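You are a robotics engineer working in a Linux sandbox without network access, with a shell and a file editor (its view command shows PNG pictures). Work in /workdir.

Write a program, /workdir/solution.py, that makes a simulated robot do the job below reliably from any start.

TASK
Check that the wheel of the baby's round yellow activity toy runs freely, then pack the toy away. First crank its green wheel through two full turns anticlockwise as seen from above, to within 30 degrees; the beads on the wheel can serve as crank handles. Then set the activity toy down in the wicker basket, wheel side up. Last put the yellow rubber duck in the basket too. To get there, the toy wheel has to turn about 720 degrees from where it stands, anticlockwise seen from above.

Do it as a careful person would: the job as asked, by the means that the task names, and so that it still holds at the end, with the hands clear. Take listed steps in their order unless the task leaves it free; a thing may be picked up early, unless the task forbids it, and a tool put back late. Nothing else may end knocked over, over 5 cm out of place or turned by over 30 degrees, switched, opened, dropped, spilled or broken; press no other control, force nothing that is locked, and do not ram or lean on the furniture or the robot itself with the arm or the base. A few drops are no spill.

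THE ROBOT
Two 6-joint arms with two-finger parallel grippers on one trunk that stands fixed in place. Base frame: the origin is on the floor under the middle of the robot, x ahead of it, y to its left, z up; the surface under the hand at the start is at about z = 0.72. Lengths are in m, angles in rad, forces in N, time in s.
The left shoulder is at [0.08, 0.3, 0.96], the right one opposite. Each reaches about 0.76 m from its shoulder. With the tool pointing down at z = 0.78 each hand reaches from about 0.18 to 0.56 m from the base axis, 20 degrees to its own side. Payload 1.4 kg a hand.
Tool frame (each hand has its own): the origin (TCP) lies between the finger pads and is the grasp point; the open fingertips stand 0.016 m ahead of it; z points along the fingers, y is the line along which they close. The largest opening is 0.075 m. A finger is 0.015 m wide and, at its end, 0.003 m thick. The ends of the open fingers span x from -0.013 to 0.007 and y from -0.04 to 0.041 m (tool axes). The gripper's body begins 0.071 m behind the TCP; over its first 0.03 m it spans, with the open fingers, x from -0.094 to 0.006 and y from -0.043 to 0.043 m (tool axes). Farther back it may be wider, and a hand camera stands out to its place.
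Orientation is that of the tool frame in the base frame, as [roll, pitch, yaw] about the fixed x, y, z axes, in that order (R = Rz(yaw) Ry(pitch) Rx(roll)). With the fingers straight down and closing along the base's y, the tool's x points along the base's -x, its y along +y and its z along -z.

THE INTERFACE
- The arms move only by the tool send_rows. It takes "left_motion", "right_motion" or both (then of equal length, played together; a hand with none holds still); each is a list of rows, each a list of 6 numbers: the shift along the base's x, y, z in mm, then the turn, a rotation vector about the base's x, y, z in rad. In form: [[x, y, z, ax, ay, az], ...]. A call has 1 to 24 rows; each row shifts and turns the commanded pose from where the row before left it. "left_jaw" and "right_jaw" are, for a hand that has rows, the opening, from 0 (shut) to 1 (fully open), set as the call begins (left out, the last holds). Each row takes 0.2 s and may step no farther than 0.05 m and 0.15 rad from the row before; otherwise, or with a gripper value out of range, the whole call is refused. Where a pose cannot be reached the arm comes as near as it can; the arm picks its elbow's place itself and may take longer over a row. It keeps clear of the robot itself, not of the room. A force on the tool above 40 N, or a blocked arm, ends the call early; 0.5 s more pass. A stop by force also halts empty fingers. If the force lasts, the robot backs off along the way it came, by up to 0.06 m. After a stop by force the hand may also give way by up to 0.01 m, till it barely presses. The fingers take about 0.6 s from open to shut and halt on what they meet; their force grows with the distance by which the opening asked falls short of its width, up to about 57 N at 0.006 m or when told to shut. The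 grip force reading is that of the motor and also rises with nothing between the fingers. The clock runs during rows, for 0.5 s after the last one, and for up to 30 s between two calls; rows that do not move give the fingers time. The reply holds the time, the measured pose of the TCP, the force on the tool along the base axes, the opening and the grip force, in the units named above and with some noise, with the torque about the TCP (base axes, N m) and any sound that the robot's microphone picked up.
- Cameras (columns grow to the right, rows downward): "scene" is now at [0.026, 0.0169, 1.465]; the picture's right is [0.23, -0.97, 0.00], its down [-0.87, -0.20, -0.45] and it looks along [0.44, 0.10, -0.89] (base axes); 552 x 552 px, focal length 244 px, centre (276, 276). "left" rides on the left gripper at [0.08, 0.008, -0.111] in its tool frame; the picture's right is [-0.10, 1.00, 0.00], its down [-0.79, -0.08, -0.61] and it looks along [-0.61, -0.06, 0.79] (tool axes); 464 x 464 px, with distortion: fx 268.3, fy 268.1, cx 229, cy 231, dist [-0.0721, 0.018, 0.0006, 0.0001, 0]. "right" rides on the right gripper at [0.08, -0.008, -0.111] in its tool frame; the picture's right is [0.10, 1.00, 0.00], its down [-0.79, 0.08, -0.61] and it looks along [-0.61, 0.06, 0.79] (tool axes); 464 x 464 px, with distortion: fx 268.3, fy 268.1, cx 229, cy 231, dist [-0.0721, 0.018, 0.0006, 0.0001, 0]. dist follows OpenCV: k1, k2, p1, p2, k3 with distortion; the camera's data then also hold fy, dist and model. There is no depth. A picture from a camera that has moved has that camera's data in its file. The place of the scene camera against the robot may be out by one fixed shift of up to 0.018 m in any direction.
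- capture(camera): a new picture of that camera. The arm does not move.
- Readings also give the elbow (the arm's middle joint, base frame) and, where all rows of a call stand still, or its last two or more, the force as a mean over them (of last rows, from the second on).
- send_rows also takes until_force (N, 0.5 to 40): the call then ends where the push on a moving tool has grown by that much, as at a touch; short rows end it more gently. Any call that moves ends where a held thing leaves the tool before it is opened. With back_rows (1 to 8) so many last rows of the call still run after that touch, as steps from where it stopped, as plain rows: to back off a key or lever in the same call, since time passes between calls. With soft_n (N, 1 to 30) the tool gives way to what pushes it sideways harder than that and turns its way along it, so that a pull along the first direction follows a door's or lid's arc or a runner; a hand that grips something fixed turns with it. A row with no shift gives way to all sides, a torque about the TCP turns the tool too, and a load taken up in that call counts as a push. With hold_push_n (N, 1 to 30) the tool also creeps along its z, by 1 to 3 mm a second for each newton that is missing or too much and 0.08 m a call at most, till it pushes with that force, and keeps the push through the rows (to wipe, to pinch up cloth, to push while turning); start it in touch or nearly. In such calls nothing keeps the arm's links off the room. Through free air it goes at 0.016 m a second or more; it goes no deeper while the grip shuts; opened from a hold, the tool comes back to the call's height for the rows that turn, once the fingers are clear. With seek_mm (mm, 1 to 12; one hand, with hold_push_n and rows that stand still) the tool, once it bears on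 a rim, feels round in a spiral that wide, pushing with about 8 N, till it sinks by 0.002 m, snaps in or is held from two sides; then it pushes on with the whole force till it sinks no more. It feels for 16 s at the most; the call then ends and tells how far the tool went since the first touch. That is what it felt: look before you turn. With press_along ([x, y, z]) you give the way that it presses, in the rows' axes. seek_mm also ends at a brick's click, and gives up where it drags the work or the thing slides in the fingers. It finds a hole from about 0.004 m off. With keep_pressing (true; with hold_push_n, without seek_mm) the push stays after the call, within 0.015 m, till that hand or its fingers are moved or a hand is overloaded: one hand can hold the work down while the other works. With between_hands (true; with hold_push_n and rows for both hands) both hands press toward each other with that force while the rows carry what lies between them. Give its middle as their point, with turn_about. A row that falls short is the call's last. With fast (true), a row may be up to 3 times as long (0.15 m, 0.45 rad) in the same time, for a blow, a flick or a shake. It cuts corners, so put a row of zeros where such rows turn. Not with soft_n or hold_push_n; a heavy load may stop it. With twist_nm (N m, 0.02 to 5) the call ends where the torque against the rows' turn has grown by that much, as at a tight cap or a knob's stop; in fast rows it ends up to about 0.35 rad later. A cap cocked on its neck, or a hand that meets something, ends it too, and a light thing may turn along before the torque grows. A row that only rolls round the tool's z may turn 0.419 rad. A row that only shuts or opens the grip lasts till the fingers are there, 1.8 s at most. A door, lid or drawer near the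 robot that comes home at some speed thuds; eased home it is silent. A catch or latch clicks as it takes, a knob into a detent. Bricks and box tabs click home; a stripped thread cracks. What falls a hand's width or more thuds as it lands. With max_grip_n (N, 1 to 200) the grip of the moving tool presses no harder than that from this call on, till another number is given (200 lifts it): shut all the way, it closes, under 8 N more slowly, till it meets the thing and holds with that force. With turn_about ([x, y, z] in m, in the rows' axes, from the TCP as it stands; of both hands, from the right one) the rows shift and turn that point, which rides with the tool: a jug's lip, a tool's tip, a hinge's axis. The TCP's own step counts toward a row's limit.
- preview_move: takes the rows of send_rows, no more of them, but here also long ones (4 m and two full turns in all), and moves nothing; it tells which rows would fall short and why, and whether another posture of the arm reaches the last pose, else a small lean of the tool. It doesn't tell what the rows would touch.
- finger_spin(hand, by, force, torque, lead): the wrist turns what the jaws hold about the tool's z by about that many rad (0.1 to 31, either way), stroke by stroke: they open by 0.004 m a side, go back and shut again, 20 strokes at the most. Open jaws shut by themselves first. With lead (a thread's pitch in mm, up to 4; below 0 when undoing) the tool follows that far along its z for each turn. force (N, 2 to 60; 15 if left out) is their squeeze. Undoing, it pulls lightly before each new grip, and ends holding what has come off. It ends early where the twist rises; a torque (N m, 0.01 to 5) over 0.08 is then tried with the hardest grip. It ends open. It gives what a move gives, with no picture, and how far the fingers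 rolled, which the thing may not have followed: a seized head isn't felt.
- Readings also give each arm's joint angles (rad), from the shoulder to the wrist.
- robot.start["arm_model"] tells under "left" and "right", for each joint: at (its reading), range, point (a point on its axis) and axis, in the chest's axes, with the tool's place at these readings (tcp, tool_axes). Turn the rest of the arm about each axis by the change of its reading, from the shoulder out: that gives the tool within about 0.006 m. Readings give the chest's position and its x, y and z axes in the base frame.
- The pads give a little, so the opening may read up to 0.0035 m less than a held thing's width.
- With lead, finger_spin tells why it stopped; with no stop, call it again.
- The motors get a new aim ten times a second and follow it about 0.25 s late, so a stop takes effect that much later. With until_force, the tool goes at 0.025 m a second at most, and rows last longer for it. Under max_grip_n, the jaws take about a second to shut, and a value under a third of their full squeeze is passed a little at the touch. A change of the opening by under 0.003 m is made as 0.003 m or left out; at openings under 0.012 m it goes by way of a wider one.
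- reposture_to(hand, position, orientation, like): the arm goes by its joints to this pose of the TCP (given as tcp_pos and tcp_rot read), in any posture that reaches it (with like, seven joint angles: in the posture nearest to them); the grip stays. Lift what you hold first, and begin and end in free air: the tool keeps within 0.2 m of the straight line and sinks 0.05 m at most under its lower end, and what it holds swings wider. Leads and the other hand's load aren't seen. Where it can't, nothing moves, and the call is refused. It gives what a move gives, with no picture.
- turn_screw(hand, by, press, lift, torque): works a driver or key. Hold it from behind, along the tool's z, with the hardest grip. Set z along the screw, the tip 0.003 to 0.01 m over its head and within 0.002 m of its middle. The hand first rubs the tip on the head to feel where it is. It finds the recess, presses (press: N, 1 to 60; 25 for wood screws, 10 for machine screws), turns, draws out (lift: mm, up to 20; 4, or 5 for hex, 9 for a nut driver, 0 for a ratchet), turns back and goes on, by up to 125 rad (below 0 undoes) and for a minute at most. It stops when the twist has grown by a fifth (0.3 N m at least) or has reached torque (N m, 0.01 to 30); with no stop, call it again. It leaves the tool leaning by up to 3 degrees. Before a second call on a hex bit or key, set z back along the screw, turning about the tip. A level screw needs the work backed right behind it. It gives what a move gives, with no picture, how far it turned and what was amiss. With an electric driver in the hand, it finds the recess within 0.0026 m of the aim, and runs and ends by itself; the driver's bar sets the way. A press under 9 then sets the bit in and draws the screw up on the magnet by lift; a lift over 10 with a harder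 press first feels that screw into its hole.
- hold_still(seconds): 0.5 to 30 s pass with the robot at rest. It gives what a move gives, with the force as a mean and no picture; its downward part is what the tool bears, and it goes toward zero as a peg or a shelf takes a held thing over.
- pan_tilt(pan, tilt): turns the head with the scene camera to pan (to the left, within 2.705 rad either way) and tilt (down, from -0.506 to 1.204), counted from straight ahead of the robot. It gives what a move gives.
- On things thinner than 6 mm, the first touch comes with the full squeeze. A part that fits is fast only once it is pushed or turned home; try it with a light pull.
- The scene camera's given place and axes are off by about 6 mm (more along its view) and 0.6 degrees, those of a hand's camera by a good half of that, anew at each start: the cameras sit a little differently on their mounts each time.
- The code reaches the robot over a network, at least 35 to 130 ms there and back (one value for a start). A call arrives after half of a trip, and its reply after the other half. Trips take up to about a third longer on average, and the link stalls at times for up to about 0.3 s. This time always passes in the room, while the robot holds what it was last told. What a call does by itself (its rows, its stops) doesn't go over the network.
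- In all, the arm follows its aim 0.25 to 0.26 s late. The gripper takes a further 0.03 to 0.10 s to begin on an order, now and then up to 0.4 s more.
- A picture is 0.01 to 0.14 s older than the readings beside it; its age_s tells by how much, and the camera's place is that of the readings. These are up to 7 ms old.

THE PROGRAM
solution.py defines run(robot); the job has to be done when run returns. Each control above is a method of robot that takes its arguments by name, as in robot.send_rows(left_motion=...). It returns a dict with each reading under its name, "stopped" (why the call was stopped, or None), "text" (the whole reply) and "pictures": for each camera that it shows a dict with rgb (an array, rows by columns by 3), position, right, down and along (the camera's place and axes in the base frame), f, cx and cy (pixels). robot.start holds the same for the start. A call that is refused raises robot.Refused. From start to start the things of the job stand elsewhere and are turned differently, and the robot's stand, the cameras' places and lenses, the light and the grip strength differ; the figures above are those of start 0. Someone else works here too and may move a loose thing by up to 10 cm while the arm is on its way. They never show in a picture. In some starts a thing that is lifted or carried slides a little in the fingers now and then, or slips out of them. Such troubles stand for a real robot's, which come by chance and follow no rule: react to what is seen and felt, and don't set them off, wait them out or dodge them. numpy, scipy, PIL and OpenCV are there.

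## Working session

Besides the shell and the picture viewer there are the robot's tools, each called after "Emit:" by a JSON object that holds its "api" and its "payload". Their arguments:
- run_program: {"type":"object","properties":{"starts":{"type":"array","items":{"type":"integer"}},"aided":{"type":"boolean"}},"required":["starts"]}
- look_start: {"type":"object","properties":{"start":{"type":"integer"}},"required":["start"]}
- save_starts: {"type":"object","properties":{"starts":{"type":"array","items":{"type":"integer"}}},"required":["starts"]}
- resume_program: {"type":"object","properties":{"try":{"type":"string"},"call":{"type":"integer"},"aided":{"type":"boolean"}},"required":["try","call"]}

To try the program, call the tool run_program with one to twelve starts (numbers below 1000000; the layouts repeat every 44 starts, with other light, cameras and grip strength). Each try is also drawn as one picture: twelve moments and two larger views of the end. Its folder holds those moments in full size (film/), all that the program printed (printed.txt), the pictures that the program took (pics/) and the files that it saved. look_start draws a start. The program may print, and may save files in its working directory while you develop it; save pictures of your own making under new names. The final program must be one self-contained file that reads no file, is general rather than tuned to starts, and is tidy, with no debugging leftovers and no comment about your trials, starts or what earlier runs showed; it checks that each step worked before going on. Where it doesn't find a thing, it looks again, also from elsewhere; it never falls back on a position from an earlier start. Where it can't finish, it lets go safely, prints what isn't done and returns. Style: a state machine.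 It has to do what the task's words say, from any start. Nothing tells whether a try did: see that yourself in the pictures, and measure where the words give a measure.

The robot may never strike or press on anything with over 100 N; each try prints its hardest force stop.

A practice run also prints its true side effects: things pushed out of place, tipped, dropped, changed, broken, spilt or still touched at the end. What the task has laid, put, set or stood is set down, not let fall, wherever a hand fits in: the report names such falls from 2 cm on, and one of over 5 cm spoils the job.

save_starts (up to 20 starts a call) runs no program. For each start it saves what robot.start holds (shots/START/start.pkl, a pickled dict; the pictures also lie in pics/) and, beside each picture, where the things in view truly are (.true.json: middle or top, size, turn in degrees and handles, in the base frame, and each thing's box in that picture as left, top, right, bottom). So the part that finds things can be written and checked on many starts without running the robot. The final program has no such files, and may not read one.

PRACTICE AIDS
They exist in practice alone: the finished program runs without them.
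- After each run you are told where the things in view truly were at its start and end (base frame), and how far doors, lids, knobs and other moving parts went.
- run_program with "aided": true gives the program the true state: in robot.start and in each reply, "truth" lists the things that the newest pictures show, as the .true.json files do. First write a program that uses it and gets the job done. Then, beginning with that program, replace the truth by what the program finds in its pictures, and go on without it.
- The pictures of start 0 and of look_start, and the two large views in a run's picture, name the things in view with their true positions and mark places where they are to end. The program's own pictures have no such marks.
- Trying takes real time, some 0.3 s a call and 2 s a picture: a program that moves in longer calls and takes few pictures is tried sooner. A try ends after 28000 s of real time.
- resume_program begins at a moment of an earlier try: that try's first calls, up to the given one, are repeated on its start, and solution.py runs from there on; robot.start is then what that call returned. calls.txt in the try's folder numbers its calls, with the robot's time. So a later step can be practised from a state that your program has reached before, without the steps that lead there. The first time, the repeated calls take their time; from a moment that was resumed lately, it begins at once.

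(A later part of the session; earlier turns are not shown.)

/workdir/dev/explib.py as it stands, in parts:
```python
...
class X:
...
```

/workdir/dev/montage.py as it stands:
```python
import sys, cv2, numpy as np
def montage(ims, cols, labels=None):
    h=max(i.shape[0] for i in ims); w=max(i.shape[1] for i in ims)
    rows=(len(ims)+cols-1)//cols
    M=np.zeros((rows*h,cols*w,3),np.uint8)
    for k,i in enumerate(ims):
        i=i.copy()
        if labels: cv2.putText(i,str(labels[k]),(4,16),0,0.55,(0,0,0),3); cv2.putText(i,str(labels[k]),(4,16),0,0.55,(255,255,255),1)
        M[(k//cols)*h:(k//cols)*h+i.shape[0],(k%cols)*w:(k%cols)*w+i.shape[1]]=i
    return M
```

```bash
cd /workdir; ls runs/002_start6 runs/002_start6/pics runs/002_start6/film; head -40 runs/002_start6/printed.txt; head runs/002_start6/calls.txt
python3 -c "
import sys,glob; sys.path.insert(0,'dev')
from montage import *
f=sorted(glob.glob('runs/002_start6/pics/*right.png'))
cv2.imwrite('view/m0.png',montage([cv2.imread(x) for x in f[-12:]],4,[x.split('/')[-1] for x in f[-12:]]))
"
```

```text
runs/002_start6:
calls.txt
film
film.png
log.pkl
pics
printed.txt
solution.py

runs/002_start6/film:
00_0s.png
01_7s.png
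02_7s.png
03_13s.png
04_20s.png
05_20s.png
06_28s.png
07_28s.png
08_36s.png
09_37s.png
10_37s.png
11_37s.png

runs/002_start6/pics:
000_left.json
000_left.png
000_right.json
000_right.png
000_scene.json
000_scene.png
003_right.json
003_right.png
005_right.json
005_right.png
008_right.json
008_right.png
010_right.json
010_right.png
013_right.json
013_right.png
015_right.json
015_right.png
018_right.json
018_right.png
020_right.json
020_right.png
022_right.json
022_right.png
025_right.json
025_right.png
027_right.json
027_right.png
029_right.json
029_right.png
032_scene.json
032_scene.png
[ 0.384 -0.165  0.759]
above t 1.6 cmd [ 0.384 -0.165  0.88 ] err mm [-0.4 -0.1  1.7] rot [ 0.38 -0.09 -0.3 ] F [-6.3, -2.3, -0.8] gap 0.075 0.1 None []
time_s: 1.6
left_tcp_pos: [0.3972, 0.301, 0.8848]
left_tcp_rot: [-3.135, 0.0, -3.14]
left_ft_force: [-0.6, 0.5, 0.0]
left_wrist_torque: [0.01, -0.04, -0.01]
left_finger_gap: 0.075
left_finger_force: 0.1
left_joint angles: [-0.007, 0.468, 0.0, 1.627, 1.047, 1.564, -0.005]
left_elbow: [0.1992, 0.301, 1.196]
right_tcp_pos: [0.3836, -0.1651, 0.8817]
right_tcp_rot: [3.136, 0.004, -2.752]
right_ft_force: [-6.3, -2.3, -0.8]
right_wrist_torque: [0.03, -0.06, 0.0]
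right_finger_gap: 0.075
right_finger_force: 0.1
right_joint angles: [0.391, 0.518, 0.0, 1.564, 1.058, 1.566, 0.002]
right_elbow: [0.199, -0.2421, 1.1891]
right joints allow a turn about the tool's z of: [2.094, -2.094]
chest position: [-0.0, -0.0001, 0.9599]
chest axes: [[1.0, 0.0, 0.0], [0.0, 1.0, 0.0], [0.0, 0.0, 1.0]]
head pan, tilt: [0.154, 1.021]
dict_keys(['stopped', 'text', 'time_s', 'left_tcp_pos', 'left_tcp_rot', 'left_ft_force', 'left_wrist_torque', 'left_finger_gap', 'left_finger_force', 'left_joint angles', 'left_elbow', 'right_tcp_pos', 'right_tcp_rot', 'right_ft_force', 'right_wrist_torque', 'right_finger_gap', 'right_finger_force', 'right_joint angles', 'right_elbow', "right joints allow a turn about the tool's z of", 'chest position', 'chest axes', 'head pan, tilt', 'truth', 'pictures'])
z0.85 y0 t 2.5 cmd [ 0.384 -0.165  0.85 ] err mm [1.7 1.2 5. ] rot [ 0.35 -0.6  -0.13] F [-0.2, -0.5, 2.2] gap 0.075 0.1 None []
z0.85 y-0.8 t 4.8 cmd [ 0.384 -0.165  0.85 ] err mm [-1.1  1.9 -2.8] rot [-0.15  0.62  0.32] F [7.2, 3.1, -1.2] gap 0.075 0.1 None []
z0.85 y-1.6 t 7.2 cmd [ 0.384 -0.165  0.85 ] err mm [-1.3  1.8 -3. ] rot [-0.15  0.71  0.44] F [4.8, 1.8, -0.1] gap 0.075 0.0 None []
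z0.85 y0 t 11.0 cmd [ 0.384 -0.165  0.85 ] err mm [-0.8 -1.   1.6] rot [-0.03 -0.01 -0.53] F [-4.2, -1.2, -0.8] gap 0.075 0.0 None []
z0.85 y0.8 t 13.4 cmd [ 0.384 -0.165  0.85 ] err mm [-0.4 -0.7 -2.1] rot [-0.35  0.67 -0.59] F [4.0, 1.2, -0.1] gap 0.075 0.0 None []
z0.85 y1.6 t 15.8 cmd [ 0.384 -0.165  0.85 ] err mm [ 0.  -0.8 -1.8] rot [-0.25  0.55 -0.41] F [3.7, 1.6, 0.4] gap 0.075 0.0 None []
z0.81 y0 t 19.6 cmd [ 0.384 -0.165  0.81 ] err mm [-1.6  0.3  3.3] rot [0.04 0.14 0.39] F [-3.1, -1.3, 1.4] gap 0.075 0.1 None []
z0.81 y-0.8 t 21.8 cmd [ 0.384 -0.165  0.81 ] err mm [-1.1  1.5 -3.4] rot [-0.1   0.73  0.38] F [2.8, 2.0, -0.4] gap 0.075 0.0 None []
z0.81 y-1.6 t 24.2 cmd [ 0.384 -0.165  0.81 ] err mm [-1.7  1.7 -2.7] rot [-0.18  0.77  0.55] F [4.0, 1.3, -1.5] gap 0.075 0.1 None []
z0.81 y0 t 28.0 cmd [ 0.384 -0.165  0.81 ] err mm [ 0.2 -1.3  2.4] rot [ 0.19 -0.23 -0.41] F [-0.5, 0.1, 0.0] gap 0.075 0.0 None []
z0.81 y0.8 t 30.5 cmd [ 0.384 -0.165  0.81 ] err mm [-0.3 -0.5 -3.4] rot [-0.29  0.65 -0.76] F [5.2, 2.2, -1.6] gap 0.075 0.0 None []
z0.81 y1.6 t 32.7 cmd [ 0.384 -0.165  0.81 ] err mm [ 0.  -0.8 -2.6] rot [-0.4   0.61 -0.47] F [3.7, 1.5, -2.0] gap 0.075 0.0 None []
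taken
back t 36.5 cmd [ 0.384 -0.165  0.81 ] err mm [-1.3  1.3  2. ] rot [ 0.14 -0.25  0.28] F [0.4, 0.9, 1.0] gap 0.075 0.0 None []
1 1.6 s send_rows
2 2.5 s send_rows
3 2.6 s capture
4 4.8 s send_rows
5 4.8 s capture
6 7.2 s send_rows
7 7.2 s capture
8 11.0 s send_rows
9 11.1 s capture
10 13.4 s send_rows
```

View /workdir/view/m0.png

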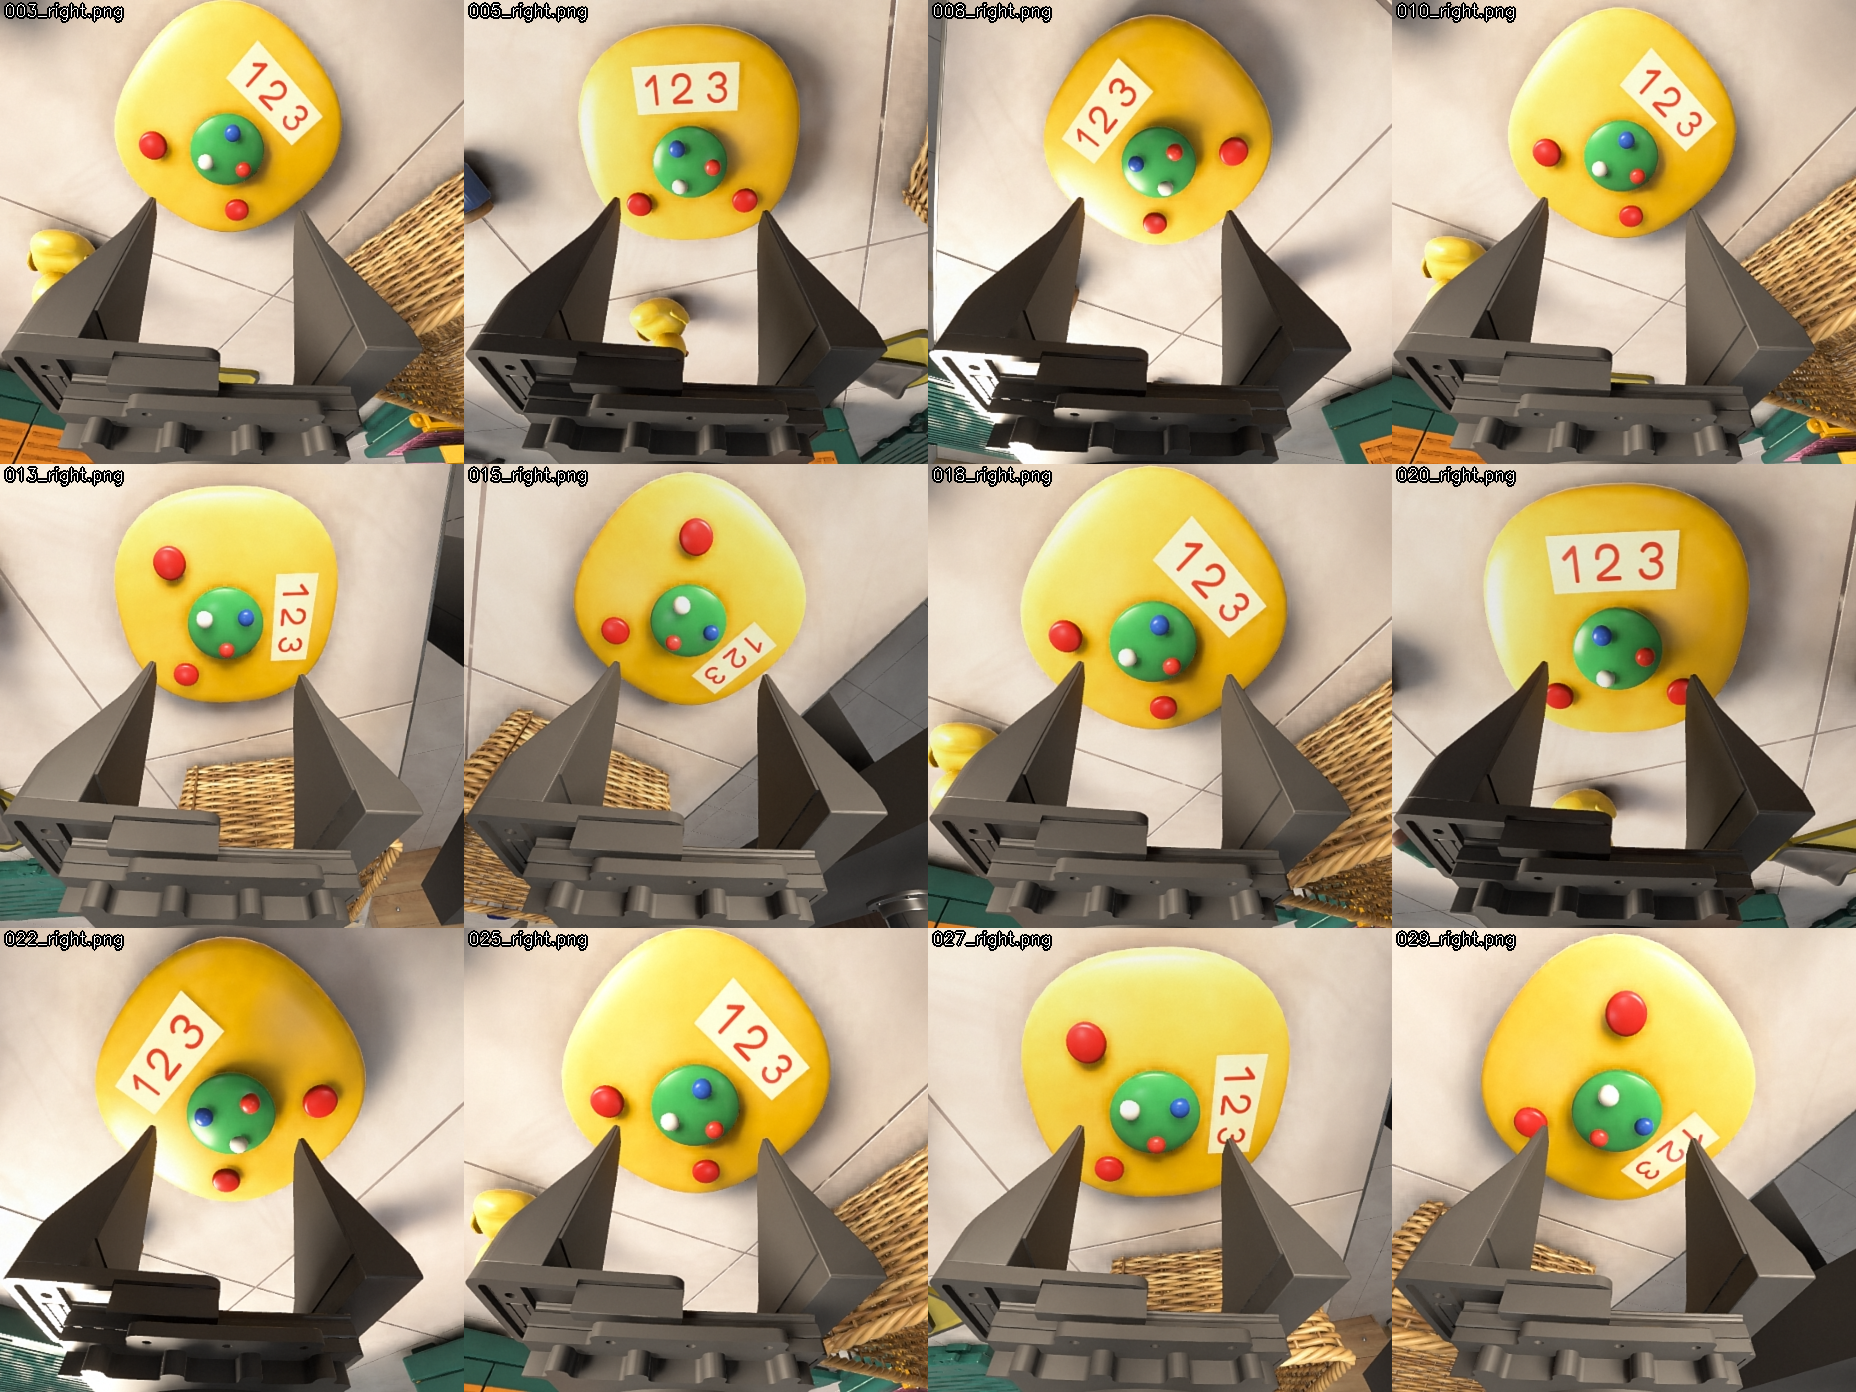

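View /workdir/runs/002_start6/film.png

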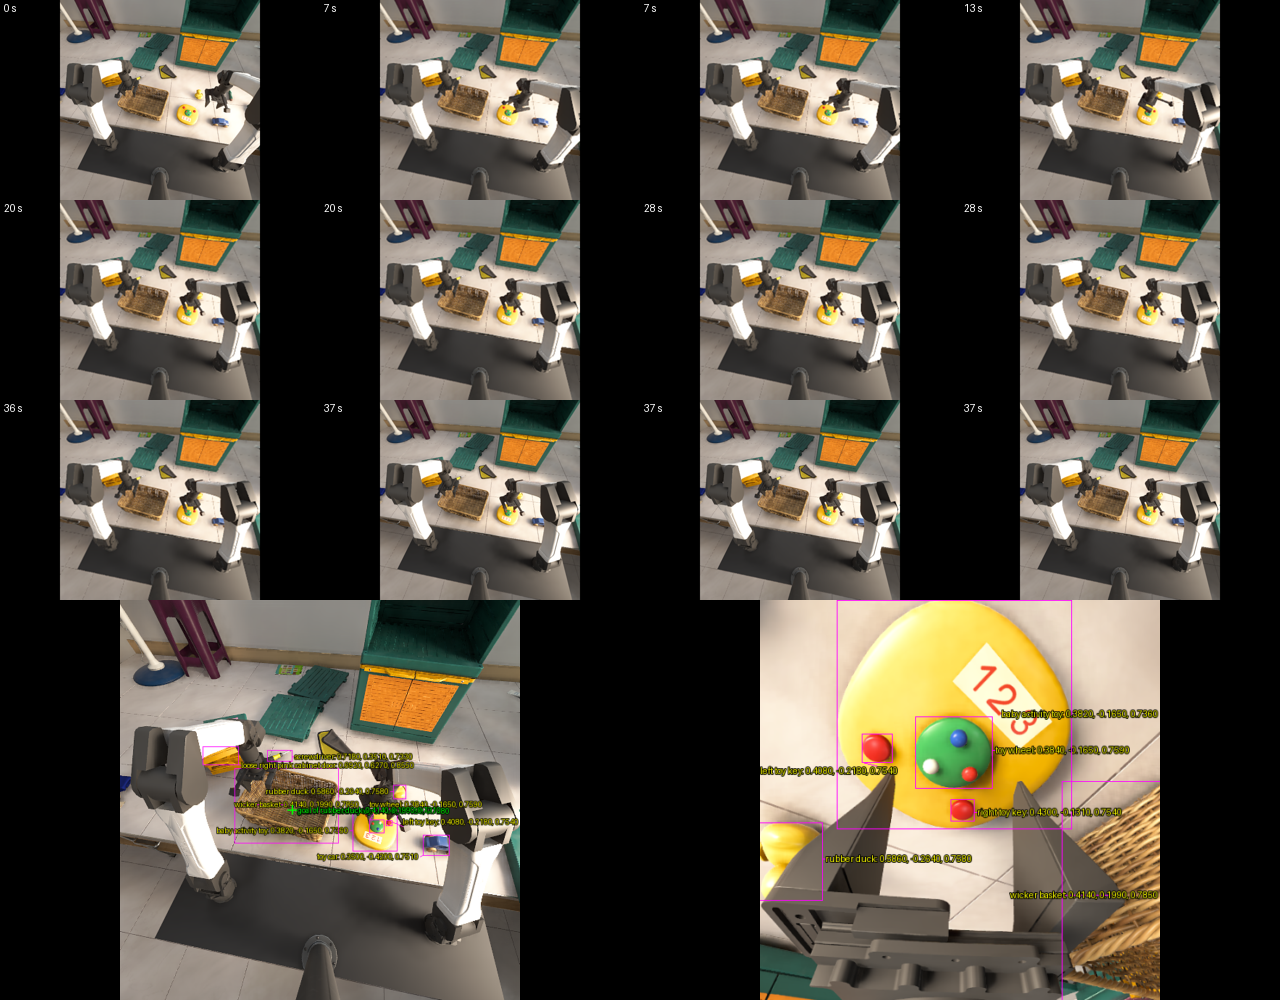

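```bash
cd /workdir; cat > dev/keys.py <<'E'
import json,numpy as np
out={}
for i in range(20):
    T={t['name']:t for c in ['scene','left','right'] for t in json.load(open(f'shots/{i}/pics/000_{c}.true.json'))['things'] if 'top' not in t}
    b=T['baby activity toy']; a=np.radians(b['yaw']); R=np.array([[np.cos(a),np.sin(a)],[-np.sin(a),np.cos(a)]])
    for n in ('toy wheel','left toy key','right toy key'):
        if n in T: out.setdefault(n,[]).append(R@(np.array(T[n]['centre'][:2])-b['centre'][:2]))
for n,v in out.items(): print(n,np.mean(v,0),np.std(v,0),len(v))
E
python3 dev/keys.py
python3 -c "
import sys,glob; sys.path.insert(0,'dev')
from montage import *
a=cv2.imread('runs/002_start6/pics/020_right.png')[10:290,80:360]; b=cv2.imread('runs/002_start6/pics/027_right.png')[10:290,80:360]
c=cv2.imread('shots/12/pics/000_right.png')[160:260,300:430]; d=cv2.imread('shots/3/pics/000_right.png')[170:250,290:400]
cv2.imwrite('view/m0.png',montage([cv2.resize(x,None,fx=f,fy=f,interpolation=cv2.INTER_CUBIC) for x,f in ((a,3),(b,3),(c,6.4),(d,7))],2))
"
```

```text
toy wheel [-1.24096460e-05 -1.99644342e-03] [0.00033916 0.00022142] 20
left toy key [-0.04496816 -0.0381332 ] [0.0003361  0.00037014] 19
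right toy key [ 0.04502885 -0.03797037] [0.00031454 0.00032384] 20
```

View /workdir/view/m0.png

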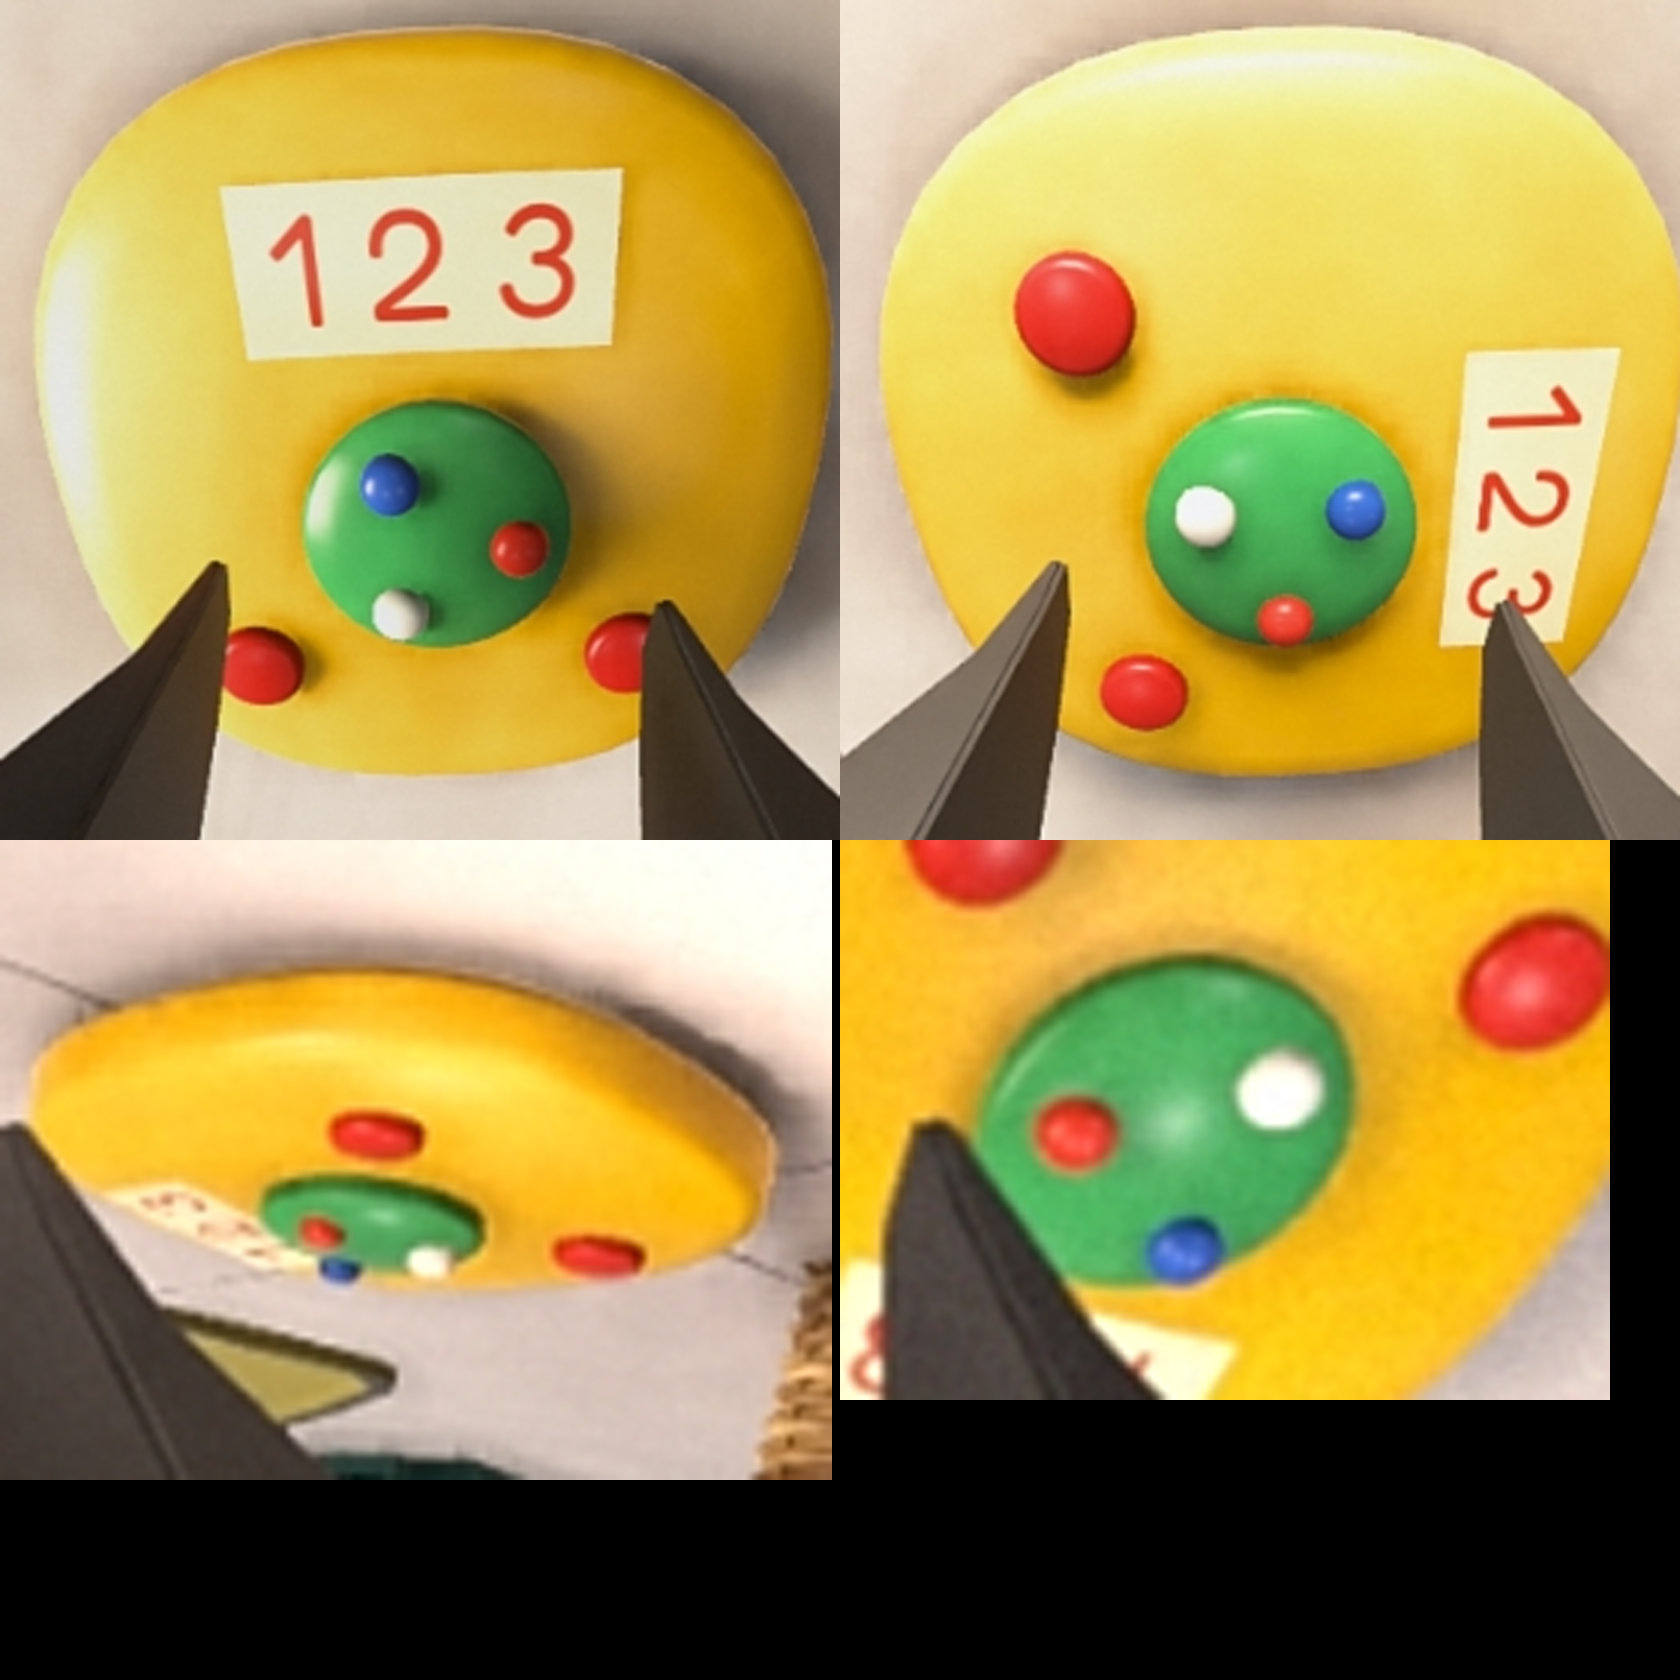

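```bash
cd /workdir; cat > dev/toyfit0.py <<'E'
import numpy as np, cv2, pickle
from scipy.spatial.transform import Rotation as Rot
from scipy.optimize import least_squares
from scipy.ndimage import map_coordinates
np.set_printoptions(precision=4,suppress=True,linewidth=160)
class Cam:
    def __init__(s,p):
        s.rgb=p['rgb']; s.f=p['f']; s.fy=p.get('fy',p['f']); s.cx=p['cx']; s.cy=p['cy']
        s.k=np.array(p.get('dist',np.zeros(5)),float)
        s.R=Rot.from_matrix(np.array([p['right'],p['down'],p['along']]).T).as_matrix(); s.t=np.array(p['position'],float)
    def pix(s,X):
        x=X[...,0]/X[...,2]; y=X[...,1]/X[...,2]; r2=x*x+y*y; k=s.k
        g=1+k[0]*r2+k[1]*r2*r2
        return np.stack([s.f*(x*g+2*k[2]*x*y+k[3]*(r2+2*x*x))+s.cx,s.fy*(y*g+k[2]*(r2+2*y*y)+2*k[3]*x*y)+s.cy],-1)
def sq(cen,a,c,nxy,nz,nth,eye):
    th=(np.arange(nth)+.5)*2*np.pi/nth
    r=(abs(np.cos(th))**nxy+abs(np.sin(th))**nxy)**(-1/nxy)
    u=np.stack([r*np.cos(th),r*np.sin(th)],1); g=np.sign(u)*abs(u)**(nxy-1)
    e=np.asarray(eye)-cen
    A=(g@e[:2])/a; B=e[2]/c
    ph=np.linspace(-1.5,1.5,241); rr=(abs(np.cos(ph))**nz+abs(np.sin(ph))**nz)**(-1/nz); s=rr*np.cos(ph); t=rr*np.sin(ph)
    F=A[:,None]*s**(nz-1)+B*np.sign(t)*abs(t)**(nz-1)-1
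    i=np.clip(np.argmax(F>0,1),1,None); j=np.arange(nth); w=F[j,i-1]/(F[j,i-1]-F[j,i])
    ss=s[i-1]+w*(s[i]-s[i-1]); tt=t[i-1]+w*(t[i]-t[i-1])
    return np.c_[u*a*ss[:,None],c*tt]+cen
def sphere(cen,r,n,eye):
    d=eye-cen; d/=np.linalg.norm(d); u=np.cross([0,1,0],d); u/=np.linalg.norm(u); v=np.cross(d,u)
    th=np.arange(n)*2*np.pi/n
    return cen+r*(np.cos(th)[:,None]*u+np.sin(th)[:,None]*v)
M0=dict(a=.0875,nxy=2.6,nz=4.,wr=.027,wz=.038,wh=.004,kr=.010,kz=.034,kh=.004,br=.017,bz=.046,bs=.006,ly=.049,lw=.035,lh=.015,lz=.0335,b0=0.,b1=0.,b2=0.,ar=.0875)
def parts(M,eye,wa):
    P={}
    P['body']=sq(np.array([0,.002,.0165]),M['a'],.0165,M['nxy'],M['nz'],90,eye)
    P['wheel']=sq(np.array([0,0,M['wz']]),M['wr'],M['wh'],2,3,48,eye)
    for i,x in enumerate((-.045,.045)): P[f'key{i}']=sq(np.array([x,-.036,M['kz']]),M['kr'],M['kh'],2,3,20,eye)
    for i,n in enumerate(('red','blue','white')):
        b=wa+i*2*np.pi/3+M[f'b{i}']*(i>0)
        P[n]=sphere(np.array([M['br']*np.cos(b),M['br']*np.sin(b),M['bz']]),M['bs'],12,eye)
    C=np.array([[-1,-1],[1,-1],[1,1],[-1,1],[-1,-1]])*[M['lw'],M['lh']]+[0,M['ly']]
    for i in range(4):
        t=np.linspace(.1,.9,16 if i%2==0 else 8)[:,None]; Q=C[i]*(1-t)+C[i+1]*t
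        P[f'label{i}']=np.c_[Q,np.full(len(Q),M['lz'])]
    return P
def proj(cam,R,t,M,wa):
    eye=-R.T@t
    return {n:cam.pix(X@R.T+t) for n,X in parts(M,eye,wa).items()}
def normals(n,uv):
    d=np.gradient(uv,axis=0) if n.startswith('label') else np.roll(uv,-1,0)-np.roll(uv,1,0)
    N=np.c_[-d[:,1],d[:,0]]; return N/np.linalg.norm(N,axis=1)[:,None]
def signal(n,c):
    R,G,B=c[...,0],c[...,1],c[...,2]
    if n=='body': return (R+G)/2-B
    if n=='wheel': return G-R
    if n.startswith('key') or n=='red': return R-G
    if n.startswith('label') or n=='white': return B-(0 if n!='white' else 0)
    return B-G
def measure(cam,U,reach):
    out={}; img=cam.rgb.astype(np.float32); s=np.arange(-reach-1.5,reach+1.51,.25)
    for n,uv in U.items():
        N=normals(n,uv); Q=uv[:,None]+N[:,None]*s[None,:,None]
        c=np.stack([map_coordinates(img[...,k],[Q[...,1],Q[...,0]],order=1,cval=np.nan) for k in range(3)],-1)
        S=signal(n,c); D=S[:,:-12]-S[:,12:]; ok=~np.isnan(D).any(1); D=np.nan_to_num(D)
        i=D.argmax(1); pk=D.max(1); ss=s[6:-6]
        W=np.clip(D-.6*pk[:,None],0,None)*(abs(ss-ss[i][:,None])<2); off=(W*ss).sum(1)/(W.sum(1)+1e-9)
        j=np.arange(len(uv)); lo=np.nan_to_num(np.minimum(c[j,np.clip(i-4,0,None)].max(-1),c[j,np.minimum(i+16,len(s)-1)].max(-1)))
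        ok&=(pk>25)&(lo>95)&(abs(off)<reach-.2)
        out[n]=(uv+N*off[:,None],N,ok)
    return out
def resid(U,E): return np.concatenate([(((U[n]-E[n][0])*E[n][1]).sum(1))[E[n][2]] for n in U])
def fit(cam,R,t,M,wa,reaches=(14,8,4,2.5)):
    for reach in reaches:
        E=measure(cam,proj(cam,R,t,M,wa),reach)
        f=lambda x: resid(proj(cam,R@Rot.from_rotvec(x[:3]).as_matrix(),t+x[3:6],M,wa+x[6]),E)
        x=least_squares(f,np.zeros(7),loss='soft_l1' if reach>5 else 'cauchy',f_scale=reach/6,x_scale=[1,1,1,.1,.1,.1,5]).x
        R=R@Rot.from_rotvec(x[:3]).as_matrix(); t=t+x[3:6]; wa+=x[6]
    return R,t,wa,E
def draw(cam,U,E=None,z=3):
    im=cv2.resize(cam.rgb[...,::-1],None,fx=z,fy=z,interpolation=cv2.INTER_CUBIC)
    for n,uv in U.items():
        for k,p in enumerate(uv): cv2.circle(im,tuple(int(v) for v in (p+.5)*z),2,(255,0,255) if E is None or E[n][2][k] else (0,0,0),-1)
    return im
E
cat > dev/ba.py <<'E'
import sys; sys.path.insert(0,'dev')
from toyfit0 import *; from montage import montage
log=pickle.load(open('runs/002_start6/log.pkl','rb'))
V=[]
M=dict(M0)
for tag,k,r in log:
    if tag.startswith('capture') and 'right' in r['pictures']:
        cam=Cam(r['pictures']['right']); Rw=Rot.from_rotvec([0,0,np.radians(76)]).as_matrix(); tw=np.array([.384,-.165,.72])
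        R=cam.R.T@Rw; t=cam.R.T@(tw-cam.t)
        g=cam.rgb.astype(int); m=(g[...,1]-g[...,0]>40)&(g[...,1]-g[...,2]>25); yy,xx=np.nonzero(m[:260])
        c=cam.pix(R@[0,0,.04]+t); t=t+np.r_[(np.array([xx.mean(),yy.mean()])-c)/cam.f*t[2],0]
        V.append([cam,R,t,0.,r])
cam,R,t,wa,r=V[7]; cv2.imwrite('view/m0.png',draw(cam,proj(cam,R,t,M,0.)))
for it in range(3):
    Es=[]
    for v in V:
        v[1],v[2],v[3],E=fit(v[0],v[1],v[2],M,v[3],(14,8,4,2.5) if it==0 else (4,2.5)); Es.append(E)
    names=['a','nxy','nz','wr','wz','wh','kr','kz','kh','br','bz','bs','ly','lw','lh','b1','b2']
    def f(x):
        m=dict(M); m.update({n:M[n]+x[i] for i,n in enumerate(names)}); o=[]
        for k,v in enumerate(V):
            y=x[len(names)+7*k:][:7]
            o.append(resid(proj(v[0],v[1]@Rot.from_rotvec(y[:3]).as_matrix(),v[2]+y[3:6],m,v[3]+y[6]),Es[k]))
        o.append([(m['wh']-.004)*1000,(m['kh']-.004)*1000,(m['nz']-4)*1])
        return np.concatenate(o)
    import scipy.sparse as sp
    cnt=[sum(E[n][2].sum() for n in E) for E in Es]; J=np.zeros((sum(cnt)+3,len(names)+7*len(V)),int); J[:,:len(names)]=1
    for k in range(len(V)): J[sum(cnt[:k]):sum(cnt[:k+1]),len(names)+7*k:len(names)+7*k+7]=1
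    s=least_squares(f,np.zeros(J.shape[1]),loss='soft_l1',f_scale=.4,x_scale='jac',jac_sparsity=J,max_nfev=30,tr_options=dict(atol=1e-10,btol=1e-10,maxiter=2000))
    M.update({n:M[n]+s.x[i] for i,n in enumerate(names)})
    for k,v in enumerate(V):
        y=s.x[len(names)+7*k:][:7]; v[1]=v[1]@Rot.from_rotvec(y[:3]).as_matrix(); v[2]=v[2]+y[3:6]; v[3]+=y[6]
    print({n:round(float(M[n]),4) for n in M},np.median(abs(s.fun)),cnt)
for v in V:
    cam,R,t,wa,r=v; Rw=cam.R@R; tw=cam.R@(R@[0,0,.038]+t)+cam.t
    print(r['right_tcp_pos'],round(r['right_joint angles'][6],2),'wheel',tw,'rot err',np.degrees(Rot.from_matrix(Rw@Rot.from_rotvec([0,0,-np.radians(76)]).as_matrix()).as_rotvec()).round(2),'wa',np.degrees(wa).round(1))
cv2.imwrite('view/m0.png',montage([draw(V[k][0],proj(V[k][0],V[k][1],V[k][2],M,V[k][3]),Es[k])[:860,240:1120] for k in (1,4,8,11)],2))
pickle.dump(M,open('dev/M.pkl','wb'))
E
time python3 dev/ba.py
```

```text
{'a': 0.0867, 'nxy': 2.4813, 'nz': 3.6225, 'wr': 0.028, 'wz': 0.0373, 'wh': 0.0047, 'kr': 0.0104, 'kz': 0.0337, 'kh': 0.0041, 'br': 0.0172, 'bz': 0.0453, 'bs': 0.0057, 'ly': 0.0357, 'lw': 0.035, 'lh': 0.0026, 'lz': 0.0335, 'b0': 0.0, 'b1': -0.0138, 'b2': -0.0107, 'ar': 0.0875} 0.13052282413970828 [np.int64(204), np.int64(195), np.int64(193), np.int64(208), np.int64(208), np.int64(207), np.int64(187), np.int64(148), np.int64(171), np.int64(190), np.int64(200), np.int64(196)]
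{'a': 0.0863, 'nxy': 2.479, 'nz': 3.5702, 'wr': 0.0283, 'wz': 0.0374, 'wh': 0.0054, 'kr': 0.0105, 'kz': 0.0334, 'kh': 0.004, 'br': 0.0171, 'bz': 0.0452, 'bs': 0.0057, 'ly': 0.05, 'lw': 0.0348, 'lh': 0.018, 'lz': 0.0335, 'b0': 0.0, 'b1': -0.0096, 'b2': -0.0135, 'ar': 0.0875} 0.15434177464337323 [np.int64(195), np.int64(185), np.int64(187), np.int64(198), np.int64(199), np.int64(202), np.int64(177), np.int64(146), np.int64(172), np.int64(185), np.int64(193), np.int64(193)]
{'a': 0.0863, 'nxy': 2.4798, 'nz': 3.8443, 'wr': 0.0283, 'wz': 0.0378, 'wh': 0.0054, 'kr': 0.0105, 'kz': 0.0339, 'kh': 0.004, 'br': 0.0171, 'bz': 0.0456, 'bs': 0.0057, 'ly': 0.0492, 'lw': 0.035, 'lh': 0.0179, 'lz': 0.0335, 'b0': 0.0, 'b1': -0.0086, 'b2': -0.0145, 'ar': 0.0875} 0.14584821279641516 [np.int64(219), np.int64(212), np.int64(211), np.int64(222), np.int64(223), np.int64(225), np.int64(203), np.int64(173), np.int64(197), np.int64(208), np.int64(214), np.int64(210)]Traceback (most recent call last):
  File "/workdir/dev/ba.py", line 36, in <module>
    print(r['right_tcp_pos'],round(r['right_joint angles'][6],2),'wheel',tw,'rot err',np.degrees(Rot.from_matrix(Rw@Rot.from_rotvec([0,0,-np.radians(76)]).as_matrix()).as_rotvec()).round(2),'wa',np.degrees(wa).round(1))
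          ~^^^^^^^^^^^^^^^^^
KeyError: 'right_tcp_pos'

real	0m28.229s
user	0m27.613s
sys	0m0.228s
```

View /workdir/view/m0.png

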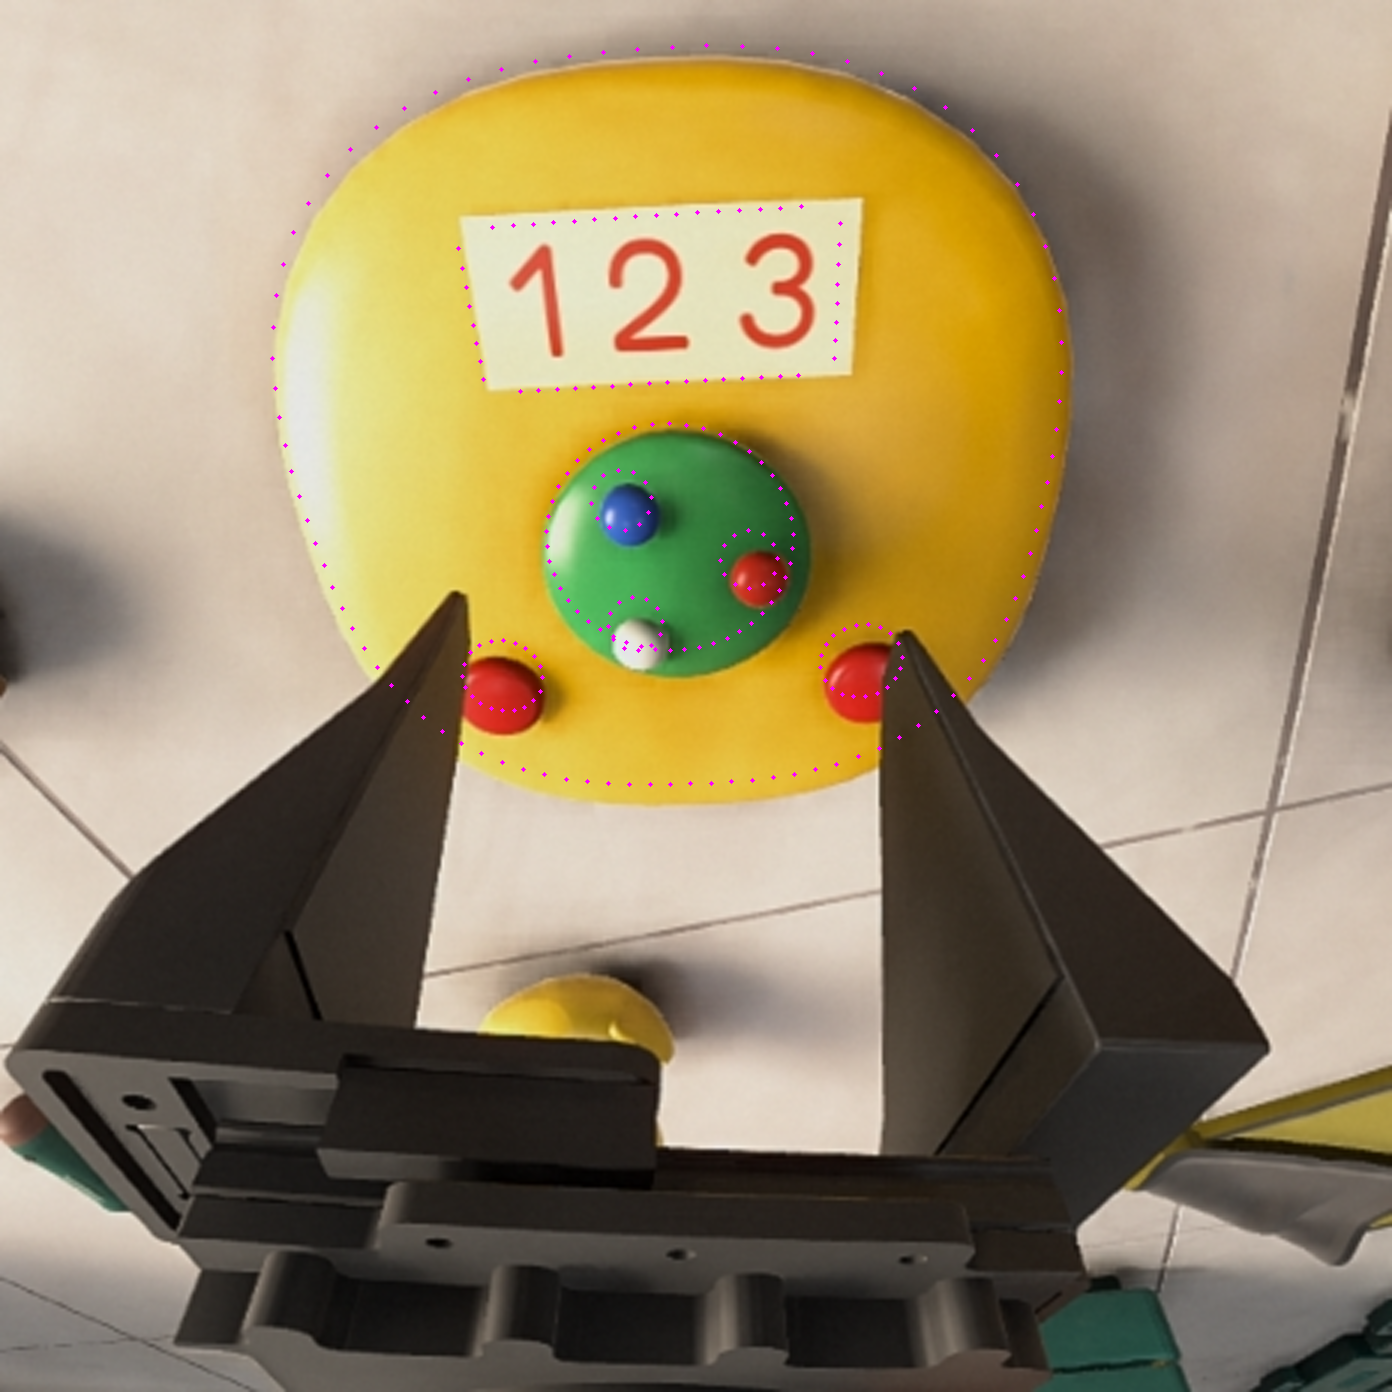

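```bash
cd /workdir; sed -i "s/^for tag,k,r in log:/for tag,k,r in log:\n    if 'right_tcp_pos' in r: last=r/; s/V.append(\[cam,R,t,0.,r\])/V.append([cam,R,t,0.,last])/; s/^M=dict(M0)/M=dict(M0); M.update(a=.0865,nxy=2.48,nz=3.8,wr=.0283,wh=.005,kr=.0105,ly=.048,lh=.016)/" dev/ba.py; time python3 dev/ba.py; python3 -c "
import pickle
log=pickle.load(open('runs/002_start6/log.pkl','rb')); print({k:v for k,v in log[3][2].items() if k not in('pictures','truth')}, log[3][2].keys())"
```

```text
{'a': 0.0863, 'nxy': 2.4795, 'nz': 3.6822, 'wr': 0.0283, 'wz': 0.0376, 'wh': 0.0054, 'kr': 0.0105, 'kz': 0.0336, 'kh': 0.004, 'br': 0.0171, 'bz': 0.0453, 'bs': 0.0057, 'ly': 0.0487, 'lw': 0.0349, 'lh': 0.0172, 'lz': 0.0335, 'b0': 0.0, 'b1': -0.0087, 'b2': -0.0109, 'ar': 0.0875} 0.14378935133400672 [np.int64(203), np.int64(197), np.int64(196), np.int64(206), np.int64(207), np.int64(225), np.int64(187), np.int64(155), np.int64(180), np.int64(191), np.int64(198), np.int64(209)]
{'a': 0.0863, 'nxy': 2.4801, 'nz': 3.7793, 'wr': 0.0283, 'wz': 0.0377, 'wh': 0.0054, 'kr': 0.0105, 'kz': 0.0338, 'kh': 0.004, 'br': 0.0171, 'bz': 0.0455, 'bs': 0.0057, 'ly': 0.0491, 'lw': 0.0349, 'lh': 0.0178, 'lz': 0.0335, 'b0': 0.0, 'b1': -0.0088, 'b2': -0.0157, 'ar': 0.0875} 0.14272741954061782 [np.int64(219), np.int64(212), np.int64(212), np.int64(222), np.int64(223), np.int64(226), np.int64(203), np.int64(173), np.int64(197), np.int64(207), np.int64(214), np.int64(210)]
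{'a': 0.0863, 'nxy': 2.4805, 'nz': 3.8337, 'wr': 0.0283, 'wz': 0.0378, 'wh': 0.0054, 'kr': 0.0105, 'kz': 0.0339, 'kh': 0.004, 'br': 0.0171, 'bz': 0.0456, 'bs': 0.0057, 'ly': 0.0492, 'lw': 0.035, 'lh': 0.0178, 'lz': 0.0335, 'b0': 0.0, 'b1': -0.0087, 'b2': -0.0161, 'ar': 0.0875} 0.14928172031008347 [np.int64(219), np.int64(211), np.int64(212), np.int64(222), np.int64(223), np.int64(225), np.int64(203), np.int64(172), np.int64(199), np.int64(206), np.int64(214), np.int64(210)]
[0.3857, -0.1638, 0.855] 0.0 wheel [ 0.3844 -0.1675  0.7651] rot err [-0.91 -0.77 -0.96] wa 0.4
[0.3829, -0.1631, 0.8472] 0.72 wheel [ 0.3844 -0.168   0.7651] rot err [-1.01 -0.74 -1.34] wa 0.2
[0.3827, -0.1632, 0.847] 1.47 wheel [ 0.3844 -0.1674  0.7648] rot err [-1.24 -0.52 -1.36] wa 0.4
[0.3832, -0.166, 0.8516] 0.01 wheel [ 0.3839 -0.167   0.7653] rot err [-0.87 -0.67 -0.9 ] wa 0.5
[0.3836, -0.1657, 0.8479] -0.71 wheel [ 0.3859 -0.1667  0.7663] rot err [-0.73 -0.88 -0.84] wa 0.3
[0.384, -0.1658, 0.8482] -1.47 wheel [ 0.3866 -0.1661  0.7666] rot err [-0.65 -0.87 -0.77] wa 0.0
[0.3824, -0.1647, 0.8133] -0.0 wheel [ 0.3841 -0.168   0.7651] rot err [-0.82 -0.83 -1.29] wa 0.4
[0.3829, -0.1635, 0.8066] 0.72 wheel [ 0.3834 -0.1673  0.7651] rot err [-1.01 -0.78 -1.32] wa 0.5
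[0.3823, -0.1633, 0.8073] 1.47 wheel [ 0.384  -0.1666  0.7649] rot err [-1.2  -0.56 -1.33] wa 0.5
[0.3842, -0.1663, 0.8124] 0.0 wheel [ 0.3835 -0.1662  0.7652] rot err [-0.83 -0.86 -0.92] wa 0.3
[0.3837, -0.1655, 0.8066] -0.71 wheel [ 0.3849 -0.1663  0.7663] rot err [-0.66 -0.93 -0.78] wa 0.3
[0.384, -0.1658, 0.8074] -1.47 wheel [ 0.3861 -0.165   0.7669] rot err [-0.56 -0.84 -0.81] wa 0.2
{'stopped': None, 'text': 'taken', 'taken': ''} dict_keys(['stopped', 'text', 'taken', 'truth', 'pictures'])
real	0m18.080s
user	0m17.760s
sys	0m0.151s
```

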